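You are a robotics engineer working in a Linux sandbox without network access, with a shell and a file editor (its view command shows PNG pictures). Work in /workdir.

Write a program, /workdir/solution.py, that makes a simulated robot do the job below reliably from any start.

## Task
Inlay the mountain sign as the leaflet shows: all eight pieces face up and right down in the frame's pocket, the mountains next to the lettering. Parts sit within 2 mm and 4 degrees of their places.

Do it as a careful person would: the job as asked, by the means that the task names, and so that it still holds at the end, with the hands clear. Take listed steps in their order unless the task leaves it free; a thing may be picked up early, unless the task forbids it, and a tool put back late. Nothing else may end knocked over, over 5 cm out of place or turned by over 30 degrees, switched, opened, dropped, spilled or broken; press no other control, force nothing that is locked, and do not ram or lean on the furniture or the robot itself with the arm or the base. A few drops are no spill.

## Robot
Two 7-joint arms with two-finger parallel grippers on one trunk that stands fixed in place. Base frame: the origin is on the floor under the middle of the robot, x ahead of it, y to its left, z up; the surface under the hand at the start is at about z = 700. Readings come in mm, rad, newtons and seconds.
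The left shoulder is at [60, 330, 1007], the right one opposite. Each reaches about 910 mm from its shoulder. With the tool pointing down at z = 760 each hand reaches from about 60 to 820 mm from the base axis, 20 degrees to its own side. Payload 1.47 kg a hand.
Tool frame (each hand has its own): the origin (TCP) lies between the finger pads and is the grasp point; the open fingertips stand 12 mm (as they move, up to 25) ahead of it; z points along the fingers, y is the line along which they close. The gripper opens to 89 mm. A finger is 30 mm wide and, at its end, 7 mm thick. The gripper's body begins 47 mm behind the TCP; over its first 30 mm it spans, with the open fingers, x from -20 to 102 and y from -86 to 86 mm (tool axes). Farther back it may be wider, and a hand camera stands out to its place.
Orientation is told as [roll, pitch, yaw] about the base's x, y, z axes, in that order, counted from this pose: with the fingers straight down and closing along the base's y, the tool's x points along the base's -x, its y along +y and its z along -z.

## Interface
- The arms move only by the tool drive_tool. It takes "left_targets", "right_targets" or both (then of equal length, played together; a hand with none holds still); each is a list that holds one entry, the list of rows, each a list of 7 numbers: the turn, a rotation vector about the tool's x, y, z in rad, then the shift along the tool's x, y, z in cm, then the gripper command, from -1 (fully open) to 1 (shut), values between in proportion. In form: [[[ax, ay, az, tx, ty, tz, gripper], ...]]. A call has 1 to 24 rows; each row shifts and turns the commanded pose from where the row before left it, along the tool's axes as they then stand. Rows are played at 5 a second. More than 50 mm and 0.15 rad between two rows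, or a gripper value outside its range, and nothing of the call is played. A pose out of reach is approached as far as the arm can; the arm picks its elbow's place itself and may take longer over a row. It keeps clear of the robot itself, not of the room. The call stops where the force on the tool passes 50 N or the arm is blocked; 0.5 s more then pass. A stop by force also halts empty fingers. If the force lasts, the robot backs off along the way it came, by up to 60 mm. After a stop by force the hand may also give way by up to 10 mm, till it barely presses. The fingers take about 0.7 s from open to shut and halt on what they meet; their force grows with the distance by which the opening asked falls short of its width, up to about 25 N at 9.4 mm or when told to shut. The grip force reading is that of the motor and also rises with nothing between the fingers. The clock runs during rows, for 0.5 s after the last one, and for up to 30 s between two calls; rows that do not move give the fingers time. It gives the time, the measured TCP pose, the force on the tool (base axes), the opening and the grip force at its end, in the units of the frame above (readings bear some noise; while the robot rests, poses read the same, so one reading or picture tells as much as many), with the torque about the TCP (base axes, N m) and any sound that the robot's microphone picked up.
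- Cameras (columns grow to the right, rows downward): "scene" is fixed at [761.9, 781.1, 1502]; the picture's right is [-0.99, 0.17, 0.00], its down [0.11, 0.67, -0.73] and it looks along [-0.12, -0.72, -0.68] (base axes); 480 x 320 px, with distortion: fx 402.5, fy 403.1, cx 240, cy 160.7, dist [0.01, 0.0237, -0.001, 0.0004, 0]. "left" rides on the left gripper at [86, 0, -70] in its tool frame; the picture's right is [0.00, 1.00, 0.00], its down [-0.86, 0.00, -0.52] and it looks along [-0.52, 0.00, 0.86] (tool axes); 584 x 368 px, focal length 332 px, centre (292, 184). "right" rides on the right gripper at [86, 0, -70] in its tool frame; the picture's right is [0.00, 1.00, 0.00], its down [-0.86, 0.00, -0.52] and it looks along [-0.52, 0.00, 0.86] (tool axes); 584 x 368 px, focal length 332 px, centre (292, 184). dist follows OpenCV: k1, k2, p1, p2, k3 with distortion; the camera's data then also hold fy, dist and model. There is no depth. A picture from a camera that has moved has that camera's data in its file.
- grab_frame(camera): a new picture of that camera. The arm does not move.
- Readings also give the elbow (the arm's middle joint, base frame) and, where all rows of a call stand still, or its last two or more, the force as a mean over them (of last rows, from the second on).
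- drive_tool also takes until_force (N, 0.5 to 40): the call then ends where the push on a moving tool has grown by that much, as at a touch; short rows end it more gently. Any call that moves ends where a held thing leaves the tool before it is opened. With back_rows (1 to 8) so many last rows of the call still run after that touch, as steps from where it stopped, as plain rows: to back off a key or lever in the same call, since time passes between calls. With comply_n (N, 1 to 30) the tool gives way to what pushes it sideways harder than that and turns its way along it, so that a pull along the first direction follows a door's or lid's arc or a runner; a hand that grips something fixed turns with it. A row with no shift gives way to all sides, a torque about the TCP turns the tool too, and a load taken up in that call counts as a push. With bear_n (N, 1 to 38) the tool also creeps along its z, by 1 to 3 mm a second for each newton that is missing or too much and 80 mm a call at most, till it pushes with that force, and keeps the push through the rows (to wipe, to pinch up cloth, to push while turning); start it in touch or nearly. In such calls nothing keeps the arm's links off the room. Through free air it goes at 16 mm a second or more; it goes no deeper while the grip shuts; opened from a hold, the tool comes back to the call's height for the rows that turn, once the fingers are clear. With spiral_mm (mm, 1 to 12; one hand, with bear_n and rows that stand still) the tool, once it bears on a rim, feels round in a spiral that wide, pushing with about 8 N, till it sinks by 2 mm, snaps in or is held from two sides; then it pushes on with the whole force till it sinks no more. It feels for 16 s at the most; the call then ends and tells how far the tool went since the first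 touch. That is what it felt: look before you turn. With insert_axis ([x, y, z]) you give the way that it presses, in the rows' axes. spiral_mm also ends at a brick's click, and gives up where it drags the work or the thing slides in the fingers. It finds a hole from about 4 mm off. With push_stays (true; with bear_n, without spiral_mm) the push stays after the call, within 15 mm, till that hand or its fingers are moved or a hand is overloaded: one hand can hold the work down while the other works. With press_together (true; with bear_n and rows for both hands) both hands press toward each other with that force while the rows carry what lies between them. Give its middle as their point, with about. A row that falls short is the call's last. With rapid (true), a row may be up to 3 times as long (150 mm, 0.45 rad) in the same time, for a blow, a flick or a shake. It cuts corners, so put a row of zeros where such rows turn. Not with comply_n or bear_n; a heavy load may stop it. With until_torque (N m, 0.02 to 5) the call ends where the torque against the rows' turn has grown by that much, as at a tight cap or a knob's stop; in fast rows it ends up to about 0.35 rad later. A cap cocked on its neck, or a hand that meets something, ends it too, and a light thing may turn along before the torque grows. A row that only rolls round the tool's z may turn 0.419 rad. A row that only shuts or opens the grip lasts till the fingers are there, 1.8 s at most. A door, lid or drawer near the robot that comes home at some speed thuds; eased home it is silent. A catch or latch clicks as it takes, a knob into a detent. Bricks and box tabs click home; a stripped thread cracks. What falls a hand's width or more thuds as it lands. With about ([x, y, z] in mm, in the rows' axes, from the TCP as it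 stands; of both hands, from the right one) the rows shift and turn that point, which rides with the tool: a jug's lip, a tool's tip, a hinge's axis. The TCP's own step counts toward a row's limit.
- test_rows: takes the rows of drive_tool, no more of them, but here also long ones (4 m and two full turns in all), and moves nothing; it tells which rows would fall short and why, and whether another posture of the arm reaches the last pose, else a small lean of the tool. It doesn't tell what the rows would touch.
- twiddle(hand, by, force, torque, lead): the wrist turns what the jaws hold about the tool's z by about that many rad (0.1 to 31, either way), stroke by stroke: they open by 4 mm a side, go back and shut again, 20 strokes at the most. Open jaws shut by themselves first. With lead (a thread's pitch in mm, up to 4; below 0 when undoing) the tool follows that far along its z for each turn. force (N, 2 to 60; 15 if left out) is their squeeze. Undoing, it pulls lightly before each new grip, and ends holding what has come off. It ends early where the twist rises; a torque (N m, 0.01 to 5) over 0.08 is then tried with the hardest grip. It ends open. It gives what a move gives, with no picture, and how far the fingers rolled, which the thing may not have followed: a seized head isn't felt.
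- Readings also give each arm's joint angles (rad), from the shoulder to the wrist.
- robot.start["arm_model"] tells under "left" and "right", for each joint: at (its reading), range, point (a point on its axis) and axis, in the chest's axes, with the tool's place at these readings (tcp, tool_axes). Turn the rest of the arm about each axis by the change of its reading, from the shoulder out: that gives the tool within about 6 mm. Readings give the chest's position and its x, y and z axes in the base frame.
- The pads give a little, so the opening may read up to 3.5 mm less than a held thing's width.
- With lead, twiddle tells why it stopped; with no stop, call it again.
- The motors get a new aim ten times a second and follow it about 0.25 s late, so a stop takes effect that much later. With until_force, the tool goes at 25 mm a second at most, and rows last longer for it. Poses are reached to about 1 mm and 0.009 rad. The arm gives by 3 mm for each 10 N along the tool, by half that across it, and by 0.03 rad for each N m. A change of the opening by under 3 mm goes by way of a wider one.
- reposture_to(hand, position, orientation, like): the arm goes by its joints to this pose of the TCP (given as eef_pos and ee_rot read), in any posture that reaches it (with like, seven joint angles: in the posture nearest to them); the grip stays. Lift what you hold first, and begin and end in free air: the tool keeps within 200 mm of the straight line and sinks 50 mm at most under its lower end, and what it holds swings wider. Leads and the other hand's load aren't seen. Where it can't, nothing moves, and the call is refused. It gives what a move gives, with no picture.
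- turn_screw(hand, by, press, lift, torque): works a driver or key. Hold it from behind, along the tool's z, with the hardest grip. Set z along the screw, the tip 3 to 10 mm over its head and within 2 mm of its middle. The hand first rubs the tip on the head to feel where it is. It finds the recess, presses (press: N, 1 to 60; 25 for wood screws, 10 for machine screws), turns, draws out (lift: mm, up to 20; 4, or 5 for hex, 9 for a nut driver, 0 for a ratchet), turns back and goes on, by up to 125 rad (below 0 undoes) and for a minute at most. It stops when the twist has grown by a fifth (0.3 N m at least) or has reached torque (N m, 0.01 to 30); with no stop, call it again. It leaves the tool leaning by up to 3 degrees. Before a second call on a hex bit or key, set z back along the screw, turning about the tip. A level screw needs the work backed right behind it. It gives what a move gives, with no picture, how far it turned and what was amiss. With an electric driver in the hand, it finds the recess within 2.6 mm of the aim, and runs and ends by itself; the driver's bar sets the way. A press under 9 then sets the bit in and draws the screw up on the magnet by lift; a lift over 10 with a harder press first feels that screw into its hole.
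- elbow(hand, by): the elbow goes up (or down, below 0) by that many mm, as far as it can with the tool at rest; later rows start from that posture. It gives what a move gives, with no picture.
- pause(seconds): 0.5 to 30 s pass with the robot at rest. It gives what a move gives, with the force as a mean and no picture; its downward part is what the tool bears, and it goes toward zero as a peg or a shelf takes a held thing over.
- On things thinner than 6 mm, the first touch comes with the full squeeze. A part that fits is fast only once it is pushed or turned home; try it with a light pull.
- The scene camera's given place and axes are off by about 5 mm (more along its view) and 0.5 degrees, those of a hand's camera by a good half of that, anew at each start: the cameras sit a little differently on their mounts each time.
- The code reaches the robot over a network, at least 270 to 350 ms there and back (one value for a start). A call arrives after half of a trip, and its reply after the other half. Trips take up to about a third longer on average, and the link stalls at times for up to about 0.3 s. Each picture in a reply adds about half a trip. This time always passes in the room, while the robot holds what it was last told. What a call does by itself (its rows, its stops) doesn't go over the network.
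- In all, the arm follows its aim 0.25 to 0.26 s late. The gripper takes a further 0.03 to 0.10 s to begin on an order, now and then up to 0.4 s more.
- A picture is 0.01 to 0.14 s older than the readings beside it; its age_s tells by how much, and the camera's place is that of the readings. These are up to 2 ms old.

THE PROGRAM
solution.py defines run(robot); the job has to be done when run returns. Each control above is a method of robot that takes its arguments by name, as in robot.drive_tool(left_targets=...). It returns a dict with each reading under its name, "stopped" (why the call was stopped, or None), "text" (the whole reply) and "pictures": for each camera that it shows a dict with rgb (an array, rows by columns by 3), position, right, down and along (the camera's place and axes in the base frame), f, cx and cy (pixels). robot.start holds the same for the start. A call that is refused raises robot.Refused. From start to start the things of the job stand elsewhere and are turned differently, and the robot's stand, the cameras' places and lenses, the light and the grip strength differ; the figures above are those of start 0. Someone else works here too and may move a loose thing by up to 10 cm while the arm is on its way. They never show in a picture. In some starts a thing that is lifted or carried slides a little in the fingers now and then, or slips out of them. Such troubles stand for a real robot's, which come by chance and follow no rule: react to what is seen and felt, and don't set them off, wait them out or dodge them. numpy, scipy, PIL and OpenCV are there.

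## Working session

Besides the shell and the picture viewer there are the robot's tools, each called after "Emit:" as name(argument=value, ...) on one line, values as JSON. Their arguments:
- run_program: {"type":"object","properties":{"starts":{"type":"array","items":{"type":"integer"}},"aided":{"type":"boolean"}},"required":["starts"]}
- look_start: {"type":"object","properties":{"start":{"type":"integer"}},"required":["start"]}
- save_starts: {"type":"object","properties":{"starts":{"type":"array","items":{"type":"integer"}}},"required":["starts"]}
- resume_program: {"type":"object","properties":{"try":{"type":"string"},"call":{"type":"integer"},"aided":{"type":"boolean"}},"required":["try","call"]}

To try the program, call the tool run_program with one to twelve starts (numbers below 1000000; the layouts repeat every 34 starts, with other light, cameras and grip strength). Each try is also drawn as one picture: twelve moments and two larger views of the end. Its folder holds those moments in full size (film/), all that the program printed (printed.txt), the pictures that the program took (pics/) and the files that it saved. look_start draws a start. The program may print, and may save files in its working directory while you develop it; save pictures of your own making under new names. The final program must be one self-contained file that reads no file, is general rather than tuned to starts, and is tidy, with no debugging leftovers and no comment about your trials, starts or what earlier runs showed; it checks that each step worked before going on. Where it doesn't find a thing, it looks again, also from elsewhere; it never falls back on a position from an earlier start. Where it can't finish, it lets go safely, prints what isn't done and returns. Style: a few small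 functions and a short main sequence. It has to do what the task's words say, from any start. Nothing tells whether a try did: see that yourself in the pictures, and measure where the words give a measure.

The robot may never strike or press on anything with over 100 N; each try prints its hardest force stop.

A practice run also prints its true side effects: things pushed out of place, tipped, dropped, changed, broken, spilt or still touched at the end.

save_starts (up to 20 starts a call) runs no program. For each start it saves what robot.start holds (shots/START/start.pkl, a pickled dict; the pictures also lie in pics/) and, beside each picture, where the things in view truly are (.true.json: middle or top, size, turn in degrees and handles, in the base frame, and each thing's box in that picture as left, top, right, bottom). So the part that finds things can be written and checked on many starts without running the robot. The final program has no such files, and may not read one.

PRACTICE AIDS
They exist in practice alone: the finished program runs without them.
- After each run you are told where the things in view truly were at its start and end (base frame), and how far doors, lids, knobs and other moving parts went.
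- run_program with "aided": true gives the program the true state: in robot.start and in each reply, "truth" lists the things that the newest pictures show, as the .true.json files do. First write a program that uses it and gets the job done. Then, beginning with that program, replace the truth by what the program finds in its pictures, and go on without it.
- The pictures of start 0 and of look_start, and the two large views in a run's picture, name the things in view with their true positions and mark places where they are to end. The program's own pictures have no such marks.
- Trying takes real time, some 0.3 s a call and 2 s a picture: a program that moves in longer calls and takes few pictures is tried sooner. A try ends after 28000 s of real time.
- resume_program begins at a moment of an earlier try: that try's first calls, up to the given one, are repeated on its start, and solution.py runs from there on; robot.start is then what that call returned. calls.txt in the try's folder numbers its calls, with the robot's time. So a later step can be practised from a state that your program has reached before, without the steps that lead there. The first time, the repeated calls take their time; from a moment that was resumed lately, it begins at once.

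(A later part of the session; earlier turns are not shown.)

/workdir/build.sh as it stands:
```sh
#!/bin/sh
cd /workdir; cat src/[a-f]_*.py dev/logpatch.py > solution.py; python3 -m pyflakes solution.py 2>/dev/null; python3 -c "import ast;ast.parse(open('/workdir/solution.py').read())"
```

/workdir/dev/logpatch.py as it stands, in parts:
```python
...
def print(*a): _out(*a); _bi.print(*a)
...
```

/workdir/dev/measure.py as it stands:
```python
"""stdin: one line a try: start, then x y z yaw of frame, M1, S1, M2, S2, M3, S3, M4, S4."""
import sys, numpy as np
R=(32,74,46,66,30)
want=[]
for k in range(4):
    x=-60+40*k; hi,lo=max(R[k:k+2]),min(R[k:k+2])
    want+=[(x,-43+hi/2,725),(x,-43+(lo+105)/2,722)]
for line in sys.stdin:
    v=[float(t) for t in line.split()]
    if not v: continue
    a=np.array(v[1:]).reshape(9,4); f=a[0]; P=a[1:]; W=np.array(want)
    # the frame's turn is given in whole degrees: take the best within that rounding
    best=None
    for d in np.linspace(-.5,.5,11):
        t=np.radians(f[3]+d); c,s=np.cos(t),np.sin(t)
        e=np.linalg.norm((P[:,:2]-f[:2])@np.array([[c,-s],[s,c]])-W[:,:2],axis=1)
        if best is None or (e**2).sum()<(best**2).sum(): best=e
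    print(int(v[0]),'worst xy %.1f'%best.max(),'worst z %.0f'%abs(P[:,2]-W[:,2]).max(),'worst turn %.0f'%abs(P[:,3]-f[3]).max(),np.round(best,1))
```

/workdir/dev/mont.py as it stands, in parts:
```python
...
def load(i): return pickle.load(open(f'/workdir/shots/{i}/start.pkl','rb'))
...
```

```bash
cd /workdir; sed -n 1,454p src/b_vision.py
```

```text
# ---------------------------------------------------------------- seeing

def camera_pose(picture):
    pose = shift(*picture["position"])
    axes = np.array([picture["right"], picture["down"], picture["along"]]).T
    pose[:3, :3] = Rotation.from_matrix(axes).as_matrix()
    return pose


def table_white(rgb):
    """The colour of the bright, neutral part of a picture."""
    top = rgb.max(2).astype(float)
    neutral = top - rgb.min(2) < 0.2 * top
    return np.median(rgb[neutral & (top >= np.percentile(top[neutral], 60))], axis=0)


def colour_masks(rgb, white):
    r, g, b = np.moveaxis((cv2.GaussianBlur(rgb, (0, 0), 0.7) + 3) / white, 2, 0)
    warm, yellow, bright = np.log(r / g), np.log(g / b), np.maximum(r, b)
    masks = {
        "blue": ((warm + yellow < -0.36) & (bright > 0.2)) | ((yellow > 0.65) & (warm < 0.4)),
        "red": warm > 0.56,
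        "brown": (warm - 0.6 * yellow > 0.09) & (warm > 0.16) & (warm < 0.56) & (bright < 0.9),
        "maple": (warm + yellow > 0.15) & (yellow > 0.06) & (yellow < 0.45)
                 & (warm - 0.6 * yellow < 0.09) & (bright > 0.4),
    }
    return {name: mask.astype(np.float32) for name, mask in masks.items()}


def sample(image, pixels):
    return map_coordinates(image, [pixels[..., 1], pixels[..., 0]], order=1, mode="nearest")


class Relief:
    """The heights of the table and of flat things on it, drawn a little lean in 1 mm cells."""
    CORNER = np.array([0, -800])

    def __init__(self, things, level):
        self.things = things
        heights = np.full((1600, 1200), level, np.float32)
        for thing in things:
            tops = [(thing.outline, thing.height)]
            if isinstance(thing, Frame):
                tops.append((rectangle(*POCKET), FLOOR))
            for outline, z in tops if slant(thing.pose) < 0.1 else []:
                top = apply(thing.pose, at_height(outline, z))
                cells = np.round(top[:, :2] - self.CORNER).astype(np.int32)
                cv2.fillConvexPoly(heights, cells, top[:, 2].min())
        heights = cv2.morphologyEx(heights, cv2.MORPH_CLOSE, np.ones((3, 3), np.uint8))
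        self.heights = cv2.erode(heights, np.ones((5, 5), np.uint8))

    def depth(self, points):
        """How far points lie under the surface."""
        x, y = np.moveaxis(np.round(points[..., :2] - self.CORNER).astype(int), -1, 0)
        return self.heights[y.clip(0, 1599), x.clip(0, 1199)] - points[..., 2]

    def covers(self, points, eye):
        sight = unit(eye - points)
        return np.any([self.depth(points + way * sight) > 1.5 for way in (2, 7, 13, 21, 32)], 0)


class View:
    """A picture from a hand camera, with the pose that the hand had."""

    def __init__(self, arm, picture):
        self.arm = arm
        self.rgb = picture["rgb"].astype(np.float32)
        self.hand = camera_pose(picture) @ inverse(arm.given_mount)
        self.hand[:3, 3] = arm.read("eef_pos")      # the place that the moves are counted from
        self.focal = picture["f"]
        self.centre = np.array([picture["cx"], picture["cy"]]) - 0.5
        self.size = np.array(self.rgb.shape[1::-1])
        self.masks = colour_masks(self.rgb, arm.white)
        self.relief = None
        self.hidden = np.zeros(self.rgb.shape[:2], np.uint8)
        for box, side in itertools.product(hand_boxes(arm.read("finger_gap"))[:3], (1, -1)):
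            self.hide(self.hand, np.array(list(itertools.product(*box.T))) * [1, side, 1], 1)

    def hide(self, pose, corners, margin):
        hull = cv2.convexHull(np.round(self.project(pose, corners)).astype(np.int32))
        cv2.fillConvexPoly(self.hidden, hull, 1)
        cv2.polylines(self.hidden, [hull], True, 1, 2 * margin)

    def behind(self, things, points=np.zeros((0, 3))):
        """The same view without the parts that these things, and those at these points, cover."""
        view = copy.copy(self)
        view.hidden = self.hidden.copy()
        for thing in things:
            view.hide(thing.pose, thing.corners, 4)
        seen = apply(inverse(self.camera), points)
        seen = seen[(seen[:, 2] > 15) & (np.linalg.norm(seen, axis=1) < 250)]
        for (column, row), depth in zip(self.pixels(seen).astype(int).tolist(), seen[:, 2]):
            cv2.circle(view.hidden, (column, row), int(6 * self.focal / depth), 1, -1)
        return view

    def among(self, relief):
        """The same view without the points that lie behind this relief."""
        view = copy.copy(self)
        view.relief = relief
        return view

    @property
    def camera(self):
        return self.hand @ self.arm.mount

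    def pixels(self, seen):
        """Pixels of points given in the camera's axes."""
        return seen[:, :2] / np.maximum(seen[:, 2:], 5) * self.focal + self.centre

    def project(self, pose, points):
        return self.pixels(apply(inverse(self.camera) @ pose, points))

    def rays(self, pixels):
        return np.c_[(pixels - self.centre) / self.focal, np.ones(len(pixels))]

    def point_at(self, pixel, z):
        """Where a pixel's ray comes down to a height, or None."""
        camera = self.camera
        ray = camera[:3, :3] @ self.rays(np.array([pixel]))[0]
        return camera[:3, 3] + ray * (z - camera[2, 3]) / ray[2] if ray[2] < -0.2 else None

    def shows(self, pixels, margin=0):
        inside = ((pixels >= margin) & (pixels <= self.size - 1 - margin)).all(axis=-1)
        return inside & (sample(self.hidden, pixels) == 0)


def edge_points(thing, pose, view, inner):
    """Points on a thing's outline in a view, and on its inner edges if asked.

    Returns them with their edges' directions and the normals away from the thing's colour.
    """
    eye = (inverse(pose) @ view.camera)[:3, 3]
    found = []
    for edges, is_lip in ((thing.edges, False), (thing.lips if inner else [], True)):
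        for a, b, one, other in edges:
            sight, along = unit(eye - (a + b) / 2), unit(b - a)
            least, most = sorted([one @ sight, other @ sight])
            out = unit(np.cross(along, sight))
            out *= np.sign(out @ (one + other if least <= 0 else other))
            if most < 0.05:
                continue
            if is_lip:
                offset = 0
            elif least <= 0:
                offset = thing.rounding * out
            elif inner and least > 0.12 and not thing.lips:
                offset = thing.rounding * unit(one + other)
            else:
                continue
            length = np.linalg.norm(np.diff(view.project(pose, np.array([a, b])), axis=0))
            steps = np.linspace(0, 1, int(np.clip(length / 8, 2, 24)) + 2)[1:-1, None]
            points = a + steps * (b - a) + offset
            found += [(p, along, out) for p in points[~thing.snowy(points)]]
    found = np.array(found).reshape(-1, 3, 3)
    if view.relief:
        found = found[~view.relief.covers(apply(pose, found[:, 0]), view.camera[:3, 3])]
    return np.moveaxis(found[view.shows(view.project(pose, found[:, 0]), 5)], 1, 0)


def match_edges(thing, pose, view, reach):
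    """Look across each edge for its place in the picture: by colour if far, by contrast if near.

    Returns the matched points, their pixels and normals, and how many points were looked for.
    """
    near = reach < 5
    points, along, out = edge_points(thing, pose, view, near)
    pixels = view.project(pose, points)
    tangent = unit(view.project(pose, points + along) - pixels)
    normal = tangent[:, ::-1] * [1, -1]
    normal *= np.sign(((view.project(pose, points + out) - pixels) * normal).sum(1))[:, None]
    offsets = np.arange(-reach - 3, reach + 3.1, 0.5)
    grid = (pixels[:, None, None] + offsets[:, None, None] * normal[:, None, None]
            + np.arange(-3, 4, 1.5)[:, None] * tangent[:, None, None])
    if near:
        rgb = np.stack([sample(view.rgb[..., c], grid).mean(2) for c in range(3)], axis=-1)
        energy = gaussian_filter1d(np.square(np.gradient(rgb, axis=1)).sum(2), 1.6, axis=1)
        strength = np.sqrt(energy[:, 6:-6]) / 2
    else:
        own = sample(view.masks[thing.colour], grid).mean(2)
        strength = own[:, 3:-9] + own[:, 1:-11] - own[:, 9:-3] - own[:, 11:-1]
    offsets, index = offsets[6:-6], np.arange(len(points))
    best = (strength * (1 - 0.3 * (offsets / reach) ** 2)).argmax(1).clip(1, len(offsets) - 2)
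    low, peak, high = (strength[index, best + k] for k in (-1, 0, 1))
    fine = (0.5 * (low - high) / np.minimum(low - 2 * peak + high, -1e-6)).clip(-1, 1)
    matched = pixels + normal * (offsets[best] + 0.5 * fine)[:, None]
    return points[peak > 1], matched[peak > 1], normal[peak > 1], len(points)


def solve(residuals, x, spread, scale):
    """Robust Gauss-Newton steps from x, held back by the spread expected of each unknown."""
    stiffness = np.diag(1 / np.square(spread))
    for softness in (4, 2, 1, 1):
        now = residuals(x)
        slope = np.array([residuals(x + 1e-4 * e) - now for e in np.eye(len(x))]).T / 1e-4
        weight = 1 / (1 + (now / (scale * softness)) ** 2) ** 2 / (2 * scale) ** 2
        x = x - np.linalg.solve((slope.T * weight) @ slope + stiffness,
                                (slope.T * weight) @ now + stiffness @ x)
    return x


FLAT = np.array([30, 30, 1e-3, 1e-5, 1e-5, 0.5])       # spreads: may only slide and turn
LEVEL = np.array([30, 30, 2, 1e-5, 1e-5, 0.5])         # may also lie higher or lower
SETTLED = np.array([30, 30, 0.1, 1e-5, 1e-5, 0.5])
FREE = np.array([30, 30, 20, 0.4, 0.4, 0.5])
MOUNT = np.array([3, 3, 3, 0.007, 0.007, 0.007])


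def fit(thing, start, views, spread=FLAT, reaches=(12, 6, 3, 2), mount=False, axes=np.eye(4),
        within=0.8):
    """Fit a thing's edges to the views, with the camera's mount too if asked.

    The spreads count along the given axes, which ride with the thing. Returns the pose and
    the share of the edge points that lie within so many pixels of an edge in the pictures.
    """
    arm, spread = views[0].arm, np.r_[spread, MOUNT] if mount else spread
    x = np.zeros(len(spread))

    def place(x):
        if mount:
            arm.mount = arm.given_mount @ twist(x[6:])
        return start @ axes @ twist(x[:6]) @ inverse(axes)

    def residuals(x):
        pose = place(x)
        return np.concatenate([((view.project(pose, points) - pixels) * normal).sum(1)
                               for view, (points, pixels, normal, _) in zip(views, matches)])

    for reach in reaches:
        matches = [match_edges(thing, place(x), view, reach) for view in views]
        x = solve(residuals, x, spread, reach / 4)
    return place(x), (np.abs(residuals(x)) < within).sum() / max(12, sum(m[3] for m in matches))


def stencil(thing, pose, view):
    """Weights that add up a colour mask to 1 where the thing lies so, and their corner pixel."""
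    hull = cv2.convexHull(view.project(pose, thing.corners).astype(np.float32))[:, 0]
    border = max(2, int(0.1 * np.sqrt(cv2.contourArea(hull))))
    corner = np.floor(hull.min(0)).astype(int) - border
    body = np.zeros((np.ceil(hull.max(0)).astype(int) - corner + border + 1)[::-1], np.uint8)
    cv2.fillConvexPoly(body, np.round((hull - corner) * 8).astype(np.int32), 1, shift=3)
    ring = cv2.dilate(body, np.ones((2 * border + 1,) * 2, np.uint8)) - body
    if isinstance(thing, Frame):
        pocket = view.project(pose, at_height(rectangle(*POCKET), RIM))
        cv2.fillConvexPoly(body, np.round(pocket - corner).astype(np.int32), 0)
    elif thing.peak is not None:
        snow = view.project(pose, np.r_[thing.face[thing.snowy(thing.face)], [thing.peak]])
        cv2.fillConvexPoly(body, cv2.convexHull(np.round(snow - corner).astype(np.int32)), 0)
    return (body / body.sum() - ring / ring.sum()).astype(np.float32), corner


def window(image, corner, size):
    """A part of an image, filled up with zeros beyond its borders."""
    move = np.array([[1, 0, -corner[0]], [0, 1, -corner[1]]], float)
    return cv2.warpAffine(image, move, tuple(int(n) for n in size), flags=cv2.INTER_NEAREST)


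def likeness(thing, pose, view):
    """How well the patch of the thing's colour has its outline: 1 at best."""
    middle = apply(inverse(view.camera) @ pose, np.zeros((1, 3)))
    if middle[0, 2] < 60 or np.abs(view.pixels(middle) - view.centre).max() > view.centre[0]:
        return 0.0
    weights, corner = stencil(thing, pose, view)
    return float((window(view.masks[thing.colour], corner, weights.shape[::-1]) * weights).sum())


def candidates(thing, view, z):
    """Rough poses of a thing lying flat, the best few for each patch of its colour."""
    mask = view.masks[thing.colour]
    patches = cv2.morphologyEx(mask, cv2.MORPH_OPEN, np.ones((5, 5), np.uint8)).astype(np.uint8)
    _, _, stats, middles = cv2.connectedComponentsWithStats(patches)
    for (_, _, w, h, area), middle in zip(stats[1:], middles[1:]):
        spot = view.point_at(middle, z + thing.height / 2)
        if spot is None or np.hypot(*spot[:2]) > 1100:
            continue
        place = shift(spot[0], spot[1], z)
        expected = (stencil(thing, place, view)[0] > 0).sum()
        if not 0.4 * expected < area < 5 * expected:
            continue
        found = []
        for yaw in around(36):
            weights, corner = stencil(thing, place @ turn(z=yaw), view)
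            slack = np.array([w, h]) // 2
            part = window(mask, corner - slack, weights.shape[::-1] + 2 * slack)
            _, score, _, where = cv2.minMaxLoc(cv2.matchTemplate(part, weights, cv2.TM_CCORR))
            spot = view.point_at(middle + where - slack, z + thing.height / 2)
            if spot is not None and score > 0.45:
                found.append((score, shift(spot[0], spot[1], z) @ turn(z=yaw)))
        kept = []
        for _, pose in sorted(found, key=lambda f: -f[0]):
            if len(kept) < 3 and not any(alike(pose, other, 20, 0.5) for other in kept):
                kept.append(pose)
        yield from kept


def painted(thing, pose, view):
    """Whether the frame's lettering or a mountain's snow shows where it belongs."""
    if isinstance(thing, Frame):
        strip = np.mgrid[-67:-55:1.0, -70:70:1.0][::-1].reshape(2, -1).T
        grey = sample(view.rgb[..., 1], view.project(pose, at_height(strip, RIM))).reshape(12, -1)
        return np.median(np.abs(grey[:, 4:] - grey[:, :-4]).mean(0)) > 0.06 * grey.mean()
    if thing.peak is None:
        return True
    grey = sample(view.rgb[..., 1], view.project(pose, thing.face))
    snow = np.linalg.norm(thing.face - thing.peak, axis=1) < 13
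    own = sample(view.masks[thing.colour], view.project(pose, thing.face[snow]))
    return own.mean() < 0.5 and np.median(grey[snow]) > 1.6 * np.median(grey[~snow])


def quality(thing, pose, views, support):
    """How sure a fit is, from 0 to 1."""
    if not any(painted(thing, pose, view) for view in views):
        return 0.0
    return (support + np.mean([likeness(thing, pose, view) for view in views])) / 2


def sightings(thing, views, z, spread=LEVEL, guesses=()):
    """Fitted poses at which the views may show a thing, each with its quality, the best first."""
    found = []
    for view in views:
        for pose in [*guesses, *candidates(thing, view, z)]:
            if any(alike(pose, other, 8, 0.2) for _, other in found):
                continue
            pose, _ = fit(thing, pose, [view], reaches=(12, 6))
            shown = [v for v in views if v is view or v.shows(v.project(pose, thing.face)).all()]
            pose, support = fit(thing, pose, shown, spread, reaches=(6, 3, 2))
            found.append((quality(thing, pose, shown, support), pose))
    return sorted(found, key=lambda f: -f[0])


class Evidence:
    """What a view says for or against many poses of a piece at once."""

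    def __init__(self, view, piece):
        self.view, self.piece = view, piece
        own = view.masks[piece.colour]
        self.own = cv2.morphologyEx(own, cv2.MORPH_CLOSE, np.ones((9, 9), np.uint8))
        known = [thing for thing in view.relief.things if thing.colour == piece.colour]
        self.unexplained = cv2.morphologyEx(own * (1 - view.behind(known).hidden), cv2.MORPH_OPEN,
                                            np.ones((3, 3), np.uint8))
        grey = cv2.GaussianBlur(np.log(view.rgb + 20) * 60 - 150, (0, 0), 0.7).clip(0, 255)
        edges = cv2.Canny(grey.astype(np.uint8), 8, 16, L2gradient=True) > 0
        dx, dy = (cv2.Sobel(grey, -1, *order) for order in ((1, 0), (0, 1)))
        across = np.arctan2(2 * (dx * dy).sum(2), (dx ** 2 - dy ** 2).sum(2))
        layers = [edges & (np.cos(across - k * np.pi / 6) >= 0.85) for k in range(12)]
        self.distance = np.array([cv2.distanceTransform(np.uint8(~layer), cv2.DIST_L2, 3)
                                  for layer in layers])       # to edges of each direction

    def look_up(self, image, pixels, *layer):
        column, row = np.moveaxis(np.round(pixels).clip(0, self.view.size - 1).astype(int), -1, 0)
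        return image[(*layer, row, column)]

    def project(self, points):
        return self.view.project(np.eye(4), points.reshape(-1, 3)).reshape(*points.shape[:-1], 2)

    def covered(self, points):
        return ((self.look_up(self.view.hidden, self.project(points)) > 0)
                | self.view.relief.covers(points, self.view.camera[:3, 3]))

    def votes(self, points):
        """For each point, above zero if it shows the piece's colour, below if it shows another."""
        pixels = self.project(points)
        votes = 2 * self.look_up(self.own, pixels) + self.look_up(self.unexplained, pixels) - 2
        return np.where(self.view.shows(pixels), votes, 0)

    def score(self, poses, blur):
        """High where edges lie on edges, the piece's colour is inside and none is left outside."""
        piece, eye = self.piece, self.view.camera[:3, 3]
        a, b, one, other = np.moveaxis(np.array(piece.edges), 1, 0)
        sight = np.einsum("nji,nj->ni", poses[:, :3, :3], eye - poses[:, :3, 3])[:, None] - a
        facing = ((sight * one).sum(2) > 0) | ((sight * other).sum(2) > 0)
        start, end = apply_each(poses, a), apply_each(poses, b)
        way = self.project(end) - self.project(start)
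        layer = np.round(np.arctan2(-way[..., 0], way[..., 1]) * 12 / np.pi).astype(int) % 12
        points = start + np.linspace(0.1, 0.9, 5)[:, None, None, None] * (end - start)
        weight = facing * np.linalg.norm(way, axis=2) * ~self.covered(points) / 5
        near = np.exp(-self.look_up(self.distance, self.project(points), layer) / blur)
        middle = piece.corners.mean(0)
        inner = apply_each(poses, middle + 0.75 * (piece.corners - middle))
        outer = apply_each(poses, middle + 1.3 * (np.r_[piece.corners, (a + b) / 2] - middle))
        filled = np.maximum(self.look_up(self.own, self.project(inner)), self.covered(inner))
        return ((near * weight).sum((0, 2)) / (weight.sum((0, 2)) + 40) + 0.5 * filled.mean(1)
                - 0.3 * self.look_up(self.unexplained, self.project(outer)).mean(1))

    def gain(self, pose):
        """The share of the piece's outline that holds colour which nothing else explains."""
        hull = np.zeros(self.own.shape, np.uint8)
        corners = np.round(self.view.project(pose, self.piece.corners)).astype(np.int32)
        cv2.fillConvexPoly(hull, cv2.convexHull(corners), 1)
        return (self.unexplained * hull).sum() / max(1, hull.sum())


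def scattered(random, count, distance, angles):
    poses = np.tile(np.eye(4), (count, 1, 1))
    poses[:, :3, :3] = Rotation.from_rotvec(random.normal(size=(count, 3)) * angles).as_matrix()
    poses[:, :3, 3] = random.normal(size=(count, 3)) * distance
    return poses


def plausibility(evidence, poses, blur):
    """The views' mean score for each pose, less if the piece would sink into something or float."""
    relief, piece = evidence[0].view.relief, evidence[0].piece
    sunk = relief.depth(apply_each(poses, piece.shell[::5])).max(1)
    return (np.mean([e.score(poses, blur) for e in evidence], axis=0)
            - np.maximum(np.maximum(sunk - blur, -sunk - 3 * blur), 0) / 30)


def best_poses(evidence, middles, tilts, random, count=6000):
    """Try many poses near these middles and tilts, and refine ever fewer of them, down to two."""
    under = shift(z=-evidence[0].piece.height / 2)
    poses = (scattered(random, count, 0, [0, 0, 9]) @ scattered(random, count, 2, [0.25, 0.25, 0])
             @ random.choice(tilts, count))
    poses[:, :3, 3] += random.choice(middles, count)
    poses = poses[np.argsort(-plausibility(evidence, poses @ under, 6))[:60]]
    for size in np.geomspace(4, 0.6, 14):
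        tried = poses @ scattered(random, 20 * len(poses), size, size / 25).reshape(20, -1, 4, 4)
        tried[0] = poses
        merit = plausibility(evidence, tried.reshape(-1, 4, 4) @ under, 1 + size).reshape(20, -1)
        order = np.argsort(-merit.max(0))[:int(0.85 * len(poses)) + 1]
        poses = tried[merit.argmax(0)[order], order]
    return list(poses[:2] @ under)


def locate(piece, views, spot, level, guesses):
    """The merit, edge support and pose of the best fit for a piece that lies anyhow near a spot."""
    def ranked(pose, spread, bonus=0.0):
        pose, support = fit(piece, pose, views, spread, (4, 3, 2))
        gain = np.mean([e.gain(pose) for e in evidence])
        return support + plausibility(evidence, pose[None], 1.5)[0] + gain + bonus, support, pose

    random, evidence = np.random.default_rng(0), [Evidence(view, piece) for view in views]
    grid = np.mgrid[-130:130:4, -130:130:4, 8:62:4].reshape(3, -1).T + [*spot, level]
    middles = grid[(sum(e.votes(grid) for e in evidence) >= 2) & (views[0].relief.depth(grid) < -6)]
    face_up, face_down = [np.eye(4)], [turn(x=np.pi)]
    kinds = [face_up, face_up, face_down, tipped(piece, np.pi / 2), scattered(random, 6000, 0, 3)]
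    loose = [ranked(pose, FREE) for tilts in (kinds if len(middles) >= 10 else [])
             for pose in best_poses(evidence, middles, tilts, random)]
    floors = [shift(*pose[:2, 3], z) @ turn(z=heading(pose)) for _, _, pose in loose
              for z in (level, level + FLOOR) if slant(pose) < 0.15 and abs(pose[2, 3] - z) < 5]
    found = loose + [ranked(pose, FLAT, bonus=0.2) for pose in guesses + floors]
    log("    rank", *[r[0] for r in sorted(found, key=lambda r: -r[0])[:4]])
    return max(found, key=lambda f: f[0], default=(0, 0, None))


def detail(view, coarse):
    """A view's brightness without what is coarser than so many pixels."""
    grey = 330 * np.sqrt(view.rgb.mean(2) / float(view.arm.white.mean()))
    return cv2.GaussianBlur(grey, (0, 0), 0.8) - cv2.GaussianBlur(grey, (0, 0), coarse)


def edge_image(image, least=15):
    grey = (128 + image / 2).clip(0, 255).astype(np.uint8)
    return cv2.Canny(grey, least, 1.5 * least, L2gradient=True)
```

```bash
cd /workdir; cat > dev/ends044.txt <<'E'
120 666 -62 710 -119 690 -6 725 -118 718 -21 722 -119 671 -41 725 -118 705 -59 722 -119 648 -74 725 -119 685 -95 722 -119 629 -109 725 -119 658 -126 722 -119
121 586 -105 710 -132 622 -56 725 -132 646 -77 722 -132 596 -85 725 -132 624 -111 722 -132 566 -112 725 -132 597 -141 722 -133 539 -141 725 -132 565 -165 722 -133
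122 620 -130 710 -140 662 -86 725 -140 682 -111 722 -140 631 -112 725 -140 656 -141 722 -140 598 -135 725 -140 626 -167 722 -140 568 -160 725 -140 590 -187 722 -140
123 454 284 710 -89 446 344 725 -89 478 345 722 -89 447 304 725 -89 485 305 722 -89 444 264 725 -89 486 265 722 -89 444 225 725 -89 478 225 722 -89
124 654 -31 710 -136 693 16 725 -136 715 -7 722 -136 664 -12 725 -136 691 -40 722 -136 633 -37 725 -136 663 -68 722 -136 605 -65 725 -136 629 -89 722 -136
125 574 -90 710 -130 607 -40 725 -129 632 -60 722 -130 582 -71 725 -129 612 -95 722 -130 553 -98 725 -129 586 -126 722 -130 527 -129 725 -130 554 -151 722 -130
136 589 -118 710 -121 614 -63 725 -121 642 -80 722 -120 594 -97 725 -121 627 -117 722 -120 570 -129 725 -121 607 -151 722 -120 550 -163 725 -121 579 -181 722 -121
137 630 -246 710 -141 673 -203 725 -141 693 -228 722 -141 642 -228 725 -141 666 -258 722 -141 609 -249 725 -141 635 -283 722 -141 578 -274 725 -141 599 -301 722 -141
138 657 -169 710 -132 693 -120 725 -132 717 -142 722 -132 667 -150 725 -132 695 -175 722 -132 636 -177 725 -132 668 -205 722 -132 609 -206 725 -132 636 -229 722 -133
139 631 -98 710 -131 666 -49 725 -131 690 -70 722 -131 640 -78 725 -131 669 -104 722 -131 610 -106 725 -131 642 -134 722 -131 584 -135 725 -131 610 -158 722 -131
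140 644 -95 710 -151 694 -60 725 -151 709 -88 722 -151 659 -80 725 -151 678 -113 722 -151 623 -96 725 -151 643 -133 722 -151 588 -115 725 -151 604 -145 722 -151
141 613 -5 710 -145 659 34 725 -145 677 8 722 -145 626 12 725 -145 648 -20 722 -145 591 -7 725 -145 615 -42 722 -145 558 -30 725 -145 578 -58 722 -145
E
python3 - <<'E'
import numpy as np
np.set_printoptions(precision=2,suppress=True)
R=(32,74,46,66,30); W=[]
for k in range(4):
    x=-60+40*k; W+=[(x,-43+max(R[k:k+2])/2),(x,-43+(min(R[k:k+2])+105)/2)]
E=[]
for l in open('dev/ends044.txt'):
    a=np.array(l.split()[1:],float).reshape(9,4); t=np.radians(a[0,3]); c,s=np.cos(t),np.sin(t)
    E.append((a[1:,:2]-a[0,:2])@np.array([[c,-s],[s,c]])-W)
E=np.array(E)
for n,m,s in zip('M1 S1 M2 S2 M3 S3 M4 S4'.split(),E.mean(0),E.std(0)): print(n,m,s)
E
grep -h inspect runs/044_*/log.txt | sed -E 's/.*inspect (\w+ \w+) piece ([0-9]).*<(\S+) (\S+) .*/\1\2 \3 \4/' | awk '{k=$2; n[k]++; x[k]+=$3; y[k]+=$4; d=sqrt($3*$3+$4*$4); if(d>m[k])m[k]=d} END{for(k in n) print k, x[k]/n[k], y[k]/n[k], m[k]}' | sort; ls shots/0 shots/0/pics; python3 -c "
import json,glob
f=glob.glob('/workdir/shots/0/**/*scene*.true.json',recursive=True)[0]
print(json.dumps(json.load(open(f)))[:2200])"
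```

```text
M1 [-0.3  -0.37] [0.35 0.45]
S1 [-0.29  0.14] [0.42 0.44]
M2 [-0.53 -0.24] [0.47 0.43]
S2 [-0.64 -0.35] [0.38 0.36]
M3 [-0.68 -0.39] [0.55 0.45]
S3 [-0.54 -0.28] [0.26 0.41]
M4 [-1.06 -0.54] [0.55 0.59]
S4 [-0.9  -0.58] [0.45 0.52]
mountain1 -0.508333 -0.158333 1.31529
mountain2 -0.575 -0.116667 1.50333
mountain3 -0.925 -0.325 1.44222
mountain4 -1.00833 -0.216667 1.50333
sky1 -0.708333 0.375 1.64012
sky2 -0.266667 0.541667 3.33766
sky3 -0.508333 0.241667 3.76563
sky4 -0.491667 -0.458333 1.772
shots/0:
pics
start.pkl

shots/0/pics:
000_left.json
000_left.png
000_left.true.json
000_right.json
000_right.png
000_right.true.json
000_scene.json
000_scene.png
000_scene.true.json
{"time_s": 0.0, "things": [{"name": "maple sign frame", "centre": [589.0, -118.0, 710.0], "size": [196.0, 160.0, 21.0], "yaw": -121.0, "tilt": 0, "foot_top_z": [700.0, 721.0], "box": [208, 121, 281, 178]}, {"name": "brown mountain piece", "centre": [486.0, -264.0, 712.0], "size": [40.0, 73.0, 24.0], "yaw": 119.0, "tilt": 0, "foot_top_z": [700.0, 724.0], "box": [257, 110, 282, 125]}, {"name": "blue sky piece", "centre": [370.0, -93.0, 709.0], "size": [40.0, 72.0, 18.0], "yaw": -105.0, "tilt": 0, "foot_top_z": [700.0, 718.0], "box": [307, 139, 332, 153]}, {"name": "red mountain piece", "centre": [585.0, 115.0, 712.0], "size": [40.0, 74.0, 24.0], "yaw": -136.0, "tilt": 0, "foot_top_z": [700.0, 724.0], "box": [247, 197, 280, 220]}, {"name": "blue sky piece", "centre": [648.0, 180.0, 709.0], "size": [40.0, 59.0, 18.0], "yaw": -112.0, "tilt": 0, "foot_top_z": [700.0, 718.0], "box": [230, 220, 257, 239]}, {"name": "brown mountain piece", "centre": [425.0, -29.0, 712.0], "size": [40.0, 66.0, 24.0], "yaw": -149.0, "tilt": 0, "foot_top_z": [700.0, 724.0], "box": [299, 150, 321, 174]}, {"name": "blue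 sky piece", "centre": [654.0, 36.0, 709.0], "size": [40.0, 59.0, 18.0], "yaw": -126.0, "tilt": 0, "foot_top_z": [700.0, 718.0], "box": [219, 178, 238, 198]}, {"name": "red mountain piece", "centre": [782.0, -72.0, 712.0], "size": [40.0, 66.0, 24.0], "yaw": -137.0, "tilt": 0, "foot_top_z": [700.0, 724.0], "box": [177, 159, 195, 177]}, {"name": "blue sky piece", "centre": [490.0, 20.0, 709.0], "size": [40.0, 75.0, 18.0], "yaw": -143.0, "tilt": 0, "foot_top_z": [700.0, 718.0], "box": [274, 165, 305, 183]}, {"name": "cast cap lifter", "centre": [745.0, 147.0, 711.0], "size": [68.0, 66.0, 23.0], "yaw": -121.0, "tilt": 0, "foot_top_z": [700.0, 723.0], "box": [190, 214, 218, 239]}]}
```

Emit:
run_program(starts=[24,25,26,27,28,29,30,31,32,33])

```text
start 24: the program ran to its end; ended at 563 s after 321 calls; force stops 0; side effects: none; picture: runs/045_start24/film.png
truly, at the start (base frame, mm): maple sign frame middle [640.0, 286.0, 710.0], turned -81.0 degrees; brown mountain piece middle [600.0, 120.0, 712.0], turned 16.0 degrees; blue sky piece middle [505.0, 109.0, 709.0], turned -80.0 degrees; red mountain piece middle [476.0, 441.0, 712.0], turned -113.0 degrees; blue sky piece middle [477.0, 535.0, 709.0], turned -88.0 degrees; brown mountain piece middle [470.0, 232.0, 712.0], turned -108.0 degrees; blue sky piece middle [589.0, 444.0, 709.0], turned -90.0 degrees; red mountain piece middle [717.0, 478.0, 712.0], turned -65.0 degrees; blue sky piece middle [466.0, 329.0, 709.0], turned -77.0 degrees; cast cap lifter middle [573.0, 581.0, 711.0], turned -76.0 degrees; cast cap lifter middle [593.0, 690.0, 711.0], turned -88.0 degrees
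truly, at the end (base frame, mm): maple sign frame middle [638.0, 287.0, 710.0], turned -81.0 degrees; brown mountain piece middle [622.0, 345.0, 725.0], turned -81.0 degrees; blue sky piece middle [653.0, 350.0, 722.0], turned -81.0 degrees; red mountain piece middle [629.0, 306.0, 725.0], turned -81.0 degrees; blue sky piece middle [667.0, 312.0, 722.0], turned -81.0 degrees; brown mountain piece middle [631.0, 266.0, 725.0], turned -81.0 degrees; blue sky piece middle [674.0, 273.0, 722.0], turned -81.0 degrees; red mountain piece middle [637.0, 227.0, 725.0], turned -81.0 degrees; blue sky piece middle [672.0, 232.0, 722.0], turned -81.0 degrees

start 25: the program ran to its end; ended at 669 s after 358 calls; force stops 0; side effects: none; picture: runs/045_start25/film.png
truly, at the start (base frame, mm): maple sign frame middle [629.0, -69.0, 710.0], turned -134.0 degrees; brown mountain piece middle [500.0, -195.0, 712.0], turned -147.0 degrees; blue sky piece middle [412.0, -75.0, 709.0], turned 65.0 degrees; red mountain piece middle [598.0, 142.0, 712.0], turned -165.0 degrees; blue sky piece middle [669.0, 207.0, 709.0], turned -117.0 degrees; brown mountain piece middle [495.0, -2.0, 712.0], turned -147.0 degrees; blue sky piece middle [714.0, 106.0, 709.0], turned -144.0 degrees; red mountain piece middle [789.0, -12.0, 712.0], turned -120.0 degrees; blue sky piece middle [539.0, 84.0, 709.0], turned -120.0 degrees
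truly, at the end (base frame, mm): maple sign frame middle [628.0, -68.0, 710.0], turned -134.0 degrees; brown mountain piece middle [665.0, -20.0, 725.0], turned -134.0 degrees; blue sky piece middle [688.0, -42.0, 722.0], turned -134.0 degrees; red mountain piece middle [638.0, -49.0, 725.0], turned -134.0 degrees; blue sky piece middle [666.0, -75.0, 722.0], turned -134.0 degrees; brown mountain piece middle [608.0, -74.0, 725.0], turned -134.0 degrees; blue sky piece middle [638.0, -104.0, 722.0], turned -134.0 degrees; red mountain piece middle [580.0, -103.0, 725.0], turned -134.0 degrees; blue sky piece middle [605.0, -127.0, 722.0], turned -134.0 degrees

start 26: the program ran to its end; ended at 649 s after 366 calls; force stops 0; side effects: none; picture: runs/045_start26/film.png
truly, at the start (base frame, mm): maple sign frame middle [559.0, -91.0, 710.0], turned -151.0 degrees; brown mountain piece middle [480.0, -249.0, 712.0], turned -140.0 degrees; blue sky piece middle [320.0, -94.0, 709.0], turned -137.0 degrees; red mountain piece middle [516.0, 137.0, 712.0], turned -123.0 degrees; blue sky piece middle [610.0, 233.0, 709.0], turned -114.0 degrees; brown mountain piece middle [385.0, -32.0, 712.0], turned -133.0 degrees; blue sky piece middle [641.0, 103.0, 709.0], turned 150.0 degrees; red mountain piece middle [692.0, 5.0, 712.0], turned -141.0 degrees; blue sky piece middle [471.0, 69.0, 709.0], turned -126.0 degrees; cast cap lifter middle [710.0, 182.0, 711.0], turned -121.0 degrees
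truly, at the end (base frame, mm): maple sign frame middle [558.0, -89.0, 710.0], turned -150.0 degrees; brown mountain piece middle [608.0, -54.0, 725.0], turned -150.0 degrees; blue sky piece middle [623.0, -82.0, 722.0], turned -150.0 degrees; red mountain piece middle [573.0, -74.0, 725.0], turned -150.0 degrees; blue sky piece middle [592.0, -107.0, 722.0], turned -151.0 degrees; brown mountain piece middle [536.0, -90.0, 725.0], turned -150.0 degrees; blue sky piece middle [557.0, -127.0, 722.0], turned -151.0 degrees; red mountain piece middle [501.0, -109.0, 725.0], turned -150.0 degrees; blue sky piece middle [519.0, -140.0, 722.0], turned -151.0 degrees
Looking again: the red mountain piece 2 is not where it was.
Looking again: the blue sky piece 4 slipped out of the fingers.

start 27: the program ran to its end; ended at 822 s after 421 calls; force stops 0; side effects: none; picture: runs/045_start27/film.png
truly, at the start (base frame, mm): maple sign frame middle [642.0, -245.0, 710.0], turned -119.0 degrees; brown mountain piece middle [523.0, -357.0, 712.0], turned -121.0 degrees; blue sky piece middle [391.0, -205.0, 709.0], turned -65.0 degrees; red mountain piece middle [628.0, 7.0, 712.0], turned -135.0 degrees; blue sky piece middle [704.0, 97.0, 709.0], turned -150.0 degrees; brown mountain piece middle [465.0, -125.0, 712.0], turned -113.0 degrees; blue sky piece middle [720.0, -98.0, 709.0], turned -133.0 degrees; red mountain piece middle [830.0, -202.0, 712.0], turned -139.0 degrees; blue sky piece middle [582.0, -79.0, 709.0], turned -141.0 degrees; cast cap lifter middle [780.0, 41.0, 711.0], turned -121.0 degrees
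truly, at the end (base frame, mm): maple sign frame middle [648.0, -226.0, 710.0], turned -119.0 degrees; brown mountain piece middle [672.0, -170.0, 725.0], turned -119.0 degrees; blue sky piece middle [700.0, -186.0, 722.0], turned -119.0 degrees; red mountain piece middle [653.0, -204.0, 725.0], turned -119.0 degrees; blue sky piece middle [686.0, -223.0, 722.0], turned -119.0 degrees; brown mountain piece middle [629.0, -238.0, 725.0], turned -119.0 degrees; blue sky piece middle [667.0, -258.0, 722.0], turned -119.0 degrees; red mountain piece middle [610.0, -273.0, 725.0], turned -119.0 degrees; blue sky piece middle [641.0, -290.0, 722.0], turned -119.0 degrees
truly, parts that move: sanding disc turns from 0 (shut) to 360 (open) degrees: 0 at the start, 0 to 0 on the way, 0 at the end
Looking again: the brown mountain piece 1 has to be found first.
Looking again: the red mountain piece 2 is not where it was.
Looking again: the blue sky piece 2 slipped out of the fingers.

start 28: the program ran to its end; ended at 827 s after 408 calls; force stops 0; side effects: none; picture: runs/045_start28/film.png
truly, at the start (base frame, mm): maple sign frame middle [609.0, -223.0, 710.0], turned -133.0 degrees; brown mountain piece middle [498.0, -326.0, 712.0], turned -137.0 degrees; blue sky piece middle [381.0, -204.0, 709.0], turned 31.0 degrees; red mountain piece middle [621.0, 12.0, 712.0], turned -146.0 degrees; blue sky piece middle [697.0, 87.0, 709.0], turned -140.0 degrees; brown mountain piece middle [488.0, -88.0, 712.0], turned -131.0 degrees; blue sky piece middle [695.0, -87.0, 709.0], turned -116.0 degrees; red mountain piece middle [760.0, -145.0, 712.0], turned -155.0 degrees; blue sky piece middle [572.0, -43.0, 709.0], turned -130.0 degrees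; cast cap lifter middle [780.0, 41.0, 711.0], turned -121.0 degrees; cast cap lifter middle [872.0, 104.0, 711.0], turned -133.0 degrees; cast cap lifter middle [935.0, 196.0, 711.0], turned -145.0 degrees
truly, at the end (base frame, mm): maple sign frame middle [609.0, -223.0, 710.0], turned -133.0 degrees; brown mountain piece middle [645.0, -174.0, 725.0], turned -133.0 degrees; blue sky piece middle [668.0, -196.0, 722.0], turned -133.0 degrees; red mountain piece middle [618.0, -203.0, 725.0], turned -133.0 degrees; blue sky piece middle [646.0, -229.0, 722.0], turned -133.0 degrees; brown mountain piece middle [588.0, -230.0, 725.0], turned -133.0 degrees; blue sky piece middle [619.0, -258.0, 722.0], turned -133.0 degrees; red mountain piece middle [561.0, -259.0, 725.0], turned -133.0 degrees; blue sky piece middle [586.0, -282.0, 722.0], turned -133.0 degrees
Looking again: the brown mountain piece 1 has to be found first.
Looking again: the brown mountain piece 1 slipped out of the fingers.
Looking again: the brown mountain piece 1 slipped out of the fingers.

start 29: the program ran to its end; ended at 310 s after 314 calls; force stops 0; side effects: none; picture: runs/045_start29/film.png
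truly, at the start (base frame, mm): maple sign frame middle [690.0, -88.0, 710.0], turned -145.0 degrees; brown mountain piece middle [582.0, -197.0, 712.0], turned -143.0 degrees; blue sky piece middle [499.0, -110.0, 709.0], turned -130.0 degrees; red mountain piece middle [656.0, 144.0, 712.0], turned -151.0 degrees; blue sky piece middle [755.0, 247.0, 709.0], turned -100.0 degrees; brown mountain piece middle [581.0, 13.0, 712.0], turned -140.0 degrees; blue sky piece middle [780.0, 104.0, 709.0], turned -125.0 degrees; red mountain piece middle [819.0, 7.0, 712.0], turned -158.0 degrees; blue sky piece middle [621.0, 67.0, 709.0], turned -145.0 degrees
truly, at the end (base frame, mm): maple sign frame middle [690.0, -88.0, 710.0], turned -145.0 degrees; brown mountain piece middle [582.0, -197.0, 712.0], turned -143.0 degrees; blue sky piece middle [499.0, -110.0, 709.0], turned -130.0 degrees; red mountain piece middle [656.0, 144.0, 712.0], turned -151.0 degrees; blue sky piece middle [755.0, 247.0, 709.0], turned -100.0 degrees; brown mountain piece middle [581.0, 13.0, 712.0], turned -140.0 degrees; blue sky piece middle [780.0, 104.0, 709.0], turned -125.0 degrees; red mountain piece middle [819.0, 7.0, 712.0], turned -158.0 degrees; blue sky piece middle [621.0, 67.0, 709.0], turned -145.0 degrees; cast cap lifter middle [851.0, 182.0, 711.0], turned -121.0 degrees; cast cap lifter middle [943.0, 245.0, 711.0], turned -133.0 degrees
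Looking again: the brown mountain piece 1 has to be found first.
Looking again: the left hand gets no good look at the frame.
Looking again: the left hand gets no good look at the frame.
Looking again: the left hand gets no good look at the frame.
Looking again: the left hand gets no good look at the frame.
Looking again: the left hand gets no good look at the frame.
Looking again: the left hand gets no good look at the frame.
Looking again: the left hand gets no good look at the frame.
Looking again: the left hand gets no good look at the frame.
Looking again: the left hand gets no good look at the frame.
Giving up: too many tries.
Not done: the brown mountain piece 1 is not inlaid.
Not done: the red mountain piece 2 is not inlaid.
Not done: the brown mountain piece 3 is not inlaid.
Not done: the red mountain piece 4 is not inlaid.
Not done: the blue sky piece 1 is not inlaid.
Not done: the blue sky piece 2 is not inlaid.
Not done: the blue sky piece 3 is not inlaid.
Not done: the blue sky piece 4 is not inlaid.

start 30: the program ran to its end; ended at 866 s after 431 calls; force stops 0; side effects: none; picture: runs/045_start30/film.png
truly, at the start (base frame, mm): maple sign frame middle [637.0, -83.0, 710.0], turned -136.0 degrees; brown mountain piece middle [543.0, -214.0, 712.0], turned -107.0 degrees; blue sky piece middle [396.0, -66.0, 709.0], turned 170.0 degrees; red mountain piece middle [604.0, 156.0, 712.0], turned -154.0 degrees; blue sky piece middle [684.0, 222.0, 709.0], turned -129.0 degrees; brown mountain piece middle [477.0, 9.0, 712.0], turned 37.0 degrees; blue sky piece middle [679.0, 103.0, 709.0], turned -125.0 degrees; red mountain piece middle [819.0, -60.0, 712.0], turned -157.0 degrees; blue sky piece middle [550.0, 100.0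, 709.0], turned -145.0 degrees
truly, at the end (base frame, mm): maple sign frame middle [637.0, -83.0, 710.0], turned -136.0 degrees; brown mountain piece middle [676.0, -36.0, 725.0], turned -135.0 degrees; blue sky piece middle [698.0, -59.0, 722.0], turned -136.0 degrees; red mountain piece middle [647.0, -64.0, 725.0], turned -135.0 degrees; blue sky piece middle [674.0, -91.0, 722.0], turned -136.0 degrees; brown mountain piece middle [616.0, -89.0, 725.0], turned -136.0 degrees; blue sky piece middle [646.0, -119.0, 722.0], turned -135.0 degrees; red mountain piece middle [587.0, -117.0, 725.0], turned -136.0 degrees; blue sky piece middle [612.0, -141.0, 722.0], turned -135.0 degrees
truly, parts that move: sanding disc turns from 0 (shut) to 360 (open) degrees: 0 at the start, 0 to 0 on the way, 0 at the end
Looking again: the brown mountain piece 1 has to be found first.
Looking again: the red mountain piece 2 is not where it was.
Looking again: the brown mountain piece 3 slipped out of the fingers.

start 31: the program ran to its end; ended at 792 s after 394 calls; force stops 0; side effects: none; picture: runs/045_start31/film.png
truly, at the start (base frame, mm): maple sign frame middle [701.0, -174.0, 710.0], turned -129.0 degrees; brown mountain piece middle [536.0, -219.0, 712.0], turned -131.0 degrees; blue sky piece middle [468.0, -153.0, 709.0], turned 105.0 degrees; red mountain piece middle [677.0, 66.0, 712.0], turned -142.0 degrees; blue sky piece middle [721.0, 136.0, 709.0], turned -114.0 degrees; brown mountain piece middle [522.0, -74.0, 712.0], turned -149.0 degrees; blue sky piece middle [744.0, -2.0, 709.0], turned -135.0 degrees; red mountain piece middle [819.0, -61.0, 712.0], turned -139.0 degrees; blue sky piece middle [621.0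, 16.0, 709.0], turned -160.0 degrees
truly, at the end (base frame, mm): maple sign frame middle [700.0, -173.0, 710.0], turned -130.0 degrees; brown mountain piece middle [733.0, -123.0, 725.0], turned -129.0 degrees; blue sky piece middle [758.0, -143.0, 722.0], turned -130.0 degrees; red mountain piece middle [708.0, -154.0, 725.0], turned -129.0 degrees; blue sky piece middle [738.0, -178.0, 722.0], turned -130.0 degrees; brown mountain piece middle [679.0, -182.0, 725.0], turned -129.0 degrees; blue sky piece middle [713.0, -209.0, 722.0], turned -130.0 degrees; red mountain piece middle [654.0, -213.0, 725.0], turned -130.0 degrees; blue sky piece middle [681.0, -234.0, 722.0], turned -129.0 degrees

start 32: the program ran to its end; ended at 864 s after 436 calls; force stops 0; side effects: none; picture: runs/045_start32/film.png
truly, at the start (base frame, mm): maple sign frame middle [674.0, -158.0, 710.0], turned -134.0 degrees; brown mountain piece middle [569.0, -246.0, 712.0], turned -131.0 degrees; blue sky piece middle [482.0, -186.0, 709.0], turned -6.0 degrees; red mountain piece middle [671.0, 89.0, 712.0], turned -140.0 degrees; blue sky piece middle [743.0, 156.0, 709.0], turned -141.0 degrees; brown mountain piece middle [545.0, -43.0, 712.0], turned -160.0 degrees; blue sky piece middle [791.0, 2.0, 709.0], turned -147.0 degrees; red mountain piece middle [865.0, -136.0, 712.0], turned -119.0 degrees; blue sky piece middle [624.0, 8.0, 709.0], turned -166.0 degrees
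truly, at the end (base frame, mm): maple sign frame middle [674.0, -157.0, 710.0], turned -134.0 degrees; brown mountain piece middle [711.0, -110.0, 725.0], turned -134.0 degrees; blue sky piece middle [734.0, -132.0, 722.0], turned -134.0 degrees; red mountain piece middle [684.0, -138.0, 725.0], turned -134.0 degrees; blue sky piece middle [712.0, -165.0, 722.0], turned -134.0 degrees; brown mountain piece middle [653.0, -164.0, 725.0], turned -134.0 degrees; blue sky piece middle [683.0, -193.0, 722.0], turned -134.0 degrees; red mountain piece middle [625.0, -193.0, 725.0], turned -134.0 degrees; blue sky piece middle [650.0, -217.0, 722.0], turned -134.0 degrees
Looking again: the red mountain piece 2 is not where it was.
Looking again: the red mountain piece 4 slipped out of the fingers.
Looking again: the blue sky piece 1 slipped out of the fingers.

start 33: the program ran to its end; ended at 808 s after 435 calls; force stops 0; side effects: none; picture: runs/045_start33/film.png
truly, at the start (base frame, mm): maple sign frame middle [655.0, -101.0, 710.0], turned -134.0 degrees; brown mountain piece middle [525.0, -189.0, 712.0], turned -133.0 degrees; blue sky piece middle [446.0, -28.0, 709.0], turned -126.0 degrees; red mountain piece middle [590.0, 139.0, 712.0], turned -137.0 degrees; blue sky piece middle [655.0, 196.0, 709.0], turned -118.0 degrees; brown mountain piece middle [530.0, 0.0, 712.0], turned -108.0 degrees; blue sky piece middle [705.0, 86.0, 709.0], turned -146.0 degrees; red mountain piece middle [806.0, -32.0, 712.0], turned -131.0 degrees; blue sky piece middle [582.0, 58.0, 709.0], turned -133.0 degrees
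truly, at the end (base frame, mm): maple sign frame middle [655.0, -99.0, 710.0], turned -134.0 degrees; brown mountain piece middle [693.0, -52.0, 725.0], turned -134.0 degrees; blue sky piece middle [715.0, -74.0, 722.0], turned -134.0 degrees; red mountain piece middle [665.0, -80.0, 725.0], turned -134.0 degrees; blue sky piece middle [692.0, -107.0, 722.0], turned -134.0 degrees; brown mountain piece middle [634.0, -106.0, 725.0], turned -134.0 degrees; blue sky piece middle [665.0, -136.0, 722.0], turned -134.0 degrees; red mountain piece middle [607.0, -134.0, 725.0], turned -134.0 degrees; blue sky piece middle [631.0, -159.0, 722.0], turned -134.0 degrees
Looking again: the blue sky piece 2 slipped out of the fingers.
```

```bash
cd /workdir; cp solution.py dev/solution_045.py; python3 dev/measure.py <<'E'
24 638 287 710 -81 622 345 725 -81 653 350 722 -81 629 306 725 -81 667 312 722 -81 631 266 725 -81 674 273 722 -81 637 227 725 -81 672 232 722 -81
25 628 -68 710 -134 665 -20 725 -134 688 -42 722 -134 638 -49 725 -134 666 -75 722 -134 608 -74 725 -134 638 -104 722 -134 580 -103 725 -134 605 -127 722 -134
26 558 -89 710 -150 608 -54 725 -150 623 -82 722 -150 573 -74 725 -150 592 -107 722 -151 536 -90 725 -150 557 -127 722 -151 501 -109 725 -150 519 -140 722 -151
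27 648 -226 710 -119 672 -170 725 -119 700 -186 722 -119 653 -204 725 -119 686 -223 722 -119 629 -238 725 -119 667 -258 722 -119 610 -273 725 -119 641 -290 722 -119
28 609 -223 710 -133 645 -174 725 -133 668 -196 722 -133 618 -203 725 -133 646 -229 722 -133 588 -230 725 -133 619 -258 722 -133 561 -259 725 -133 586 -282 722 -133
30 637 -83 710 -136 676 -36 725 -135 698 -59 722 -136 647 -64 725 -135 674 -91 722 -136 616 -89 725 -136 646 -119 722 -135 587 -117 725 -136 612 -141 722 -135
31 700 -173 710 -130 733 -123 725 -129 758 -143 722 -130 708 -154 725 -129 738 -178 722 -130 679 -182 725 -129 713 -209 722 -130 654 -213 725 -130 681 -234 722 -129
32 674 -157 710 -134 711 -110 725 -134 734 -132 722 -134 684 -138 725 -134 712 -165 722 -134 653 -164 725 -134 683 -193 722 -134 625 -193 725 -134 650 -217 722 -134
33 655 -99 710 -134 693 -52 725 -134 715 -74 722 -134 665 -80 725 -134 692 -107 722 -134 634 -106 725 -134 665 -136 722 -134 607 -134 725 -134 631 -159 722 -134
E
./build.sh; sed -n 100,135p runs/045_start29/calls.txt | tr '\n' '|'
```

```text
24 worst xy 1.2 worst z 0 worst turn 0 [0.4 0.5 0.3 0.2 0.5 0.8 1.2 0.2]
25 worst xy 1.9 worst z 0 worst turn 0 [0.4 0.2 0.7 1.1 1.9 0.9 1.7 1.5]
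26 worst xy 1.2 worst z 0 worst turn 1 [0.8 0.4 0.6 0.7 0.4 0.4 0.9 1.2]
27 worst xy 1.7 worst z 0 worst turn 0 [0.6 0.7 1.7 1.2 0.9 1.2 0.7 0.7]
28 worst xy 1.8 worst z 0 worst turn 0 [0.9 0.5 1.2 1.4 0.9 1.8 1.3 1.7]
30 worst xy 1.7 worst z 0 worst turn 1 [0.8 0.4 0.7 1.2 0.9 1.3 0.9 1.7]
31 worst xy 0.9 worst z 0 worst turn 1 [0.5 0.2 0.3 0.3 0.6 0.7 0.1 0.9]
32 worst xy 1.1 worst z 0 worst turn 0 [0.5 0.3 0.6 0.8 0.4 1.1 0.1 0.2]
33 worst xy 1.4 worst z 0 worst turn 0 [0.4 0.2 0.6 0.4 0.4 0.7 1.4 0.4]
100 185.1 s test_rows|101 185.4 s test_rows|102 185.8 s test_rows|103 186.2 s test_rows|104 186.6 s test_rows|105 186.9 s test_rows|106 187.3 s test_rows|107 187.7 s test_rows|108 188.1 s test_rows|109 188.5 s test_rows|110 188.8 s test_rows|111 191.3 s drive_tool|112 191.6 s grab_frame|113 192.2 s test_rows|114 192.6 s test_rows|115 193.0 s test_rows|116 193.3 s test_rows|117 193.7 s test_rows|118 194.1 s test_rows|119 194.5 s test_rows|120 194.9 s test_rows|121 195.3 s test_rows|122 197.5 s drive_tool|123 197.9 s grab_frame|124 199.2 s test_rows|125 199.5 s test_rows|126 199.9 s test_rows|127 200.3 s test_rows|128 200.7 s test_rows|129 201.0 s test_rows|130 201.4 s test_rows|131 201.8 s test_rows|132 202.2 s test_rows|133 202.6 s test_rows|134 202.9 s test_rows|135 205.3 s drive_tool|
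```

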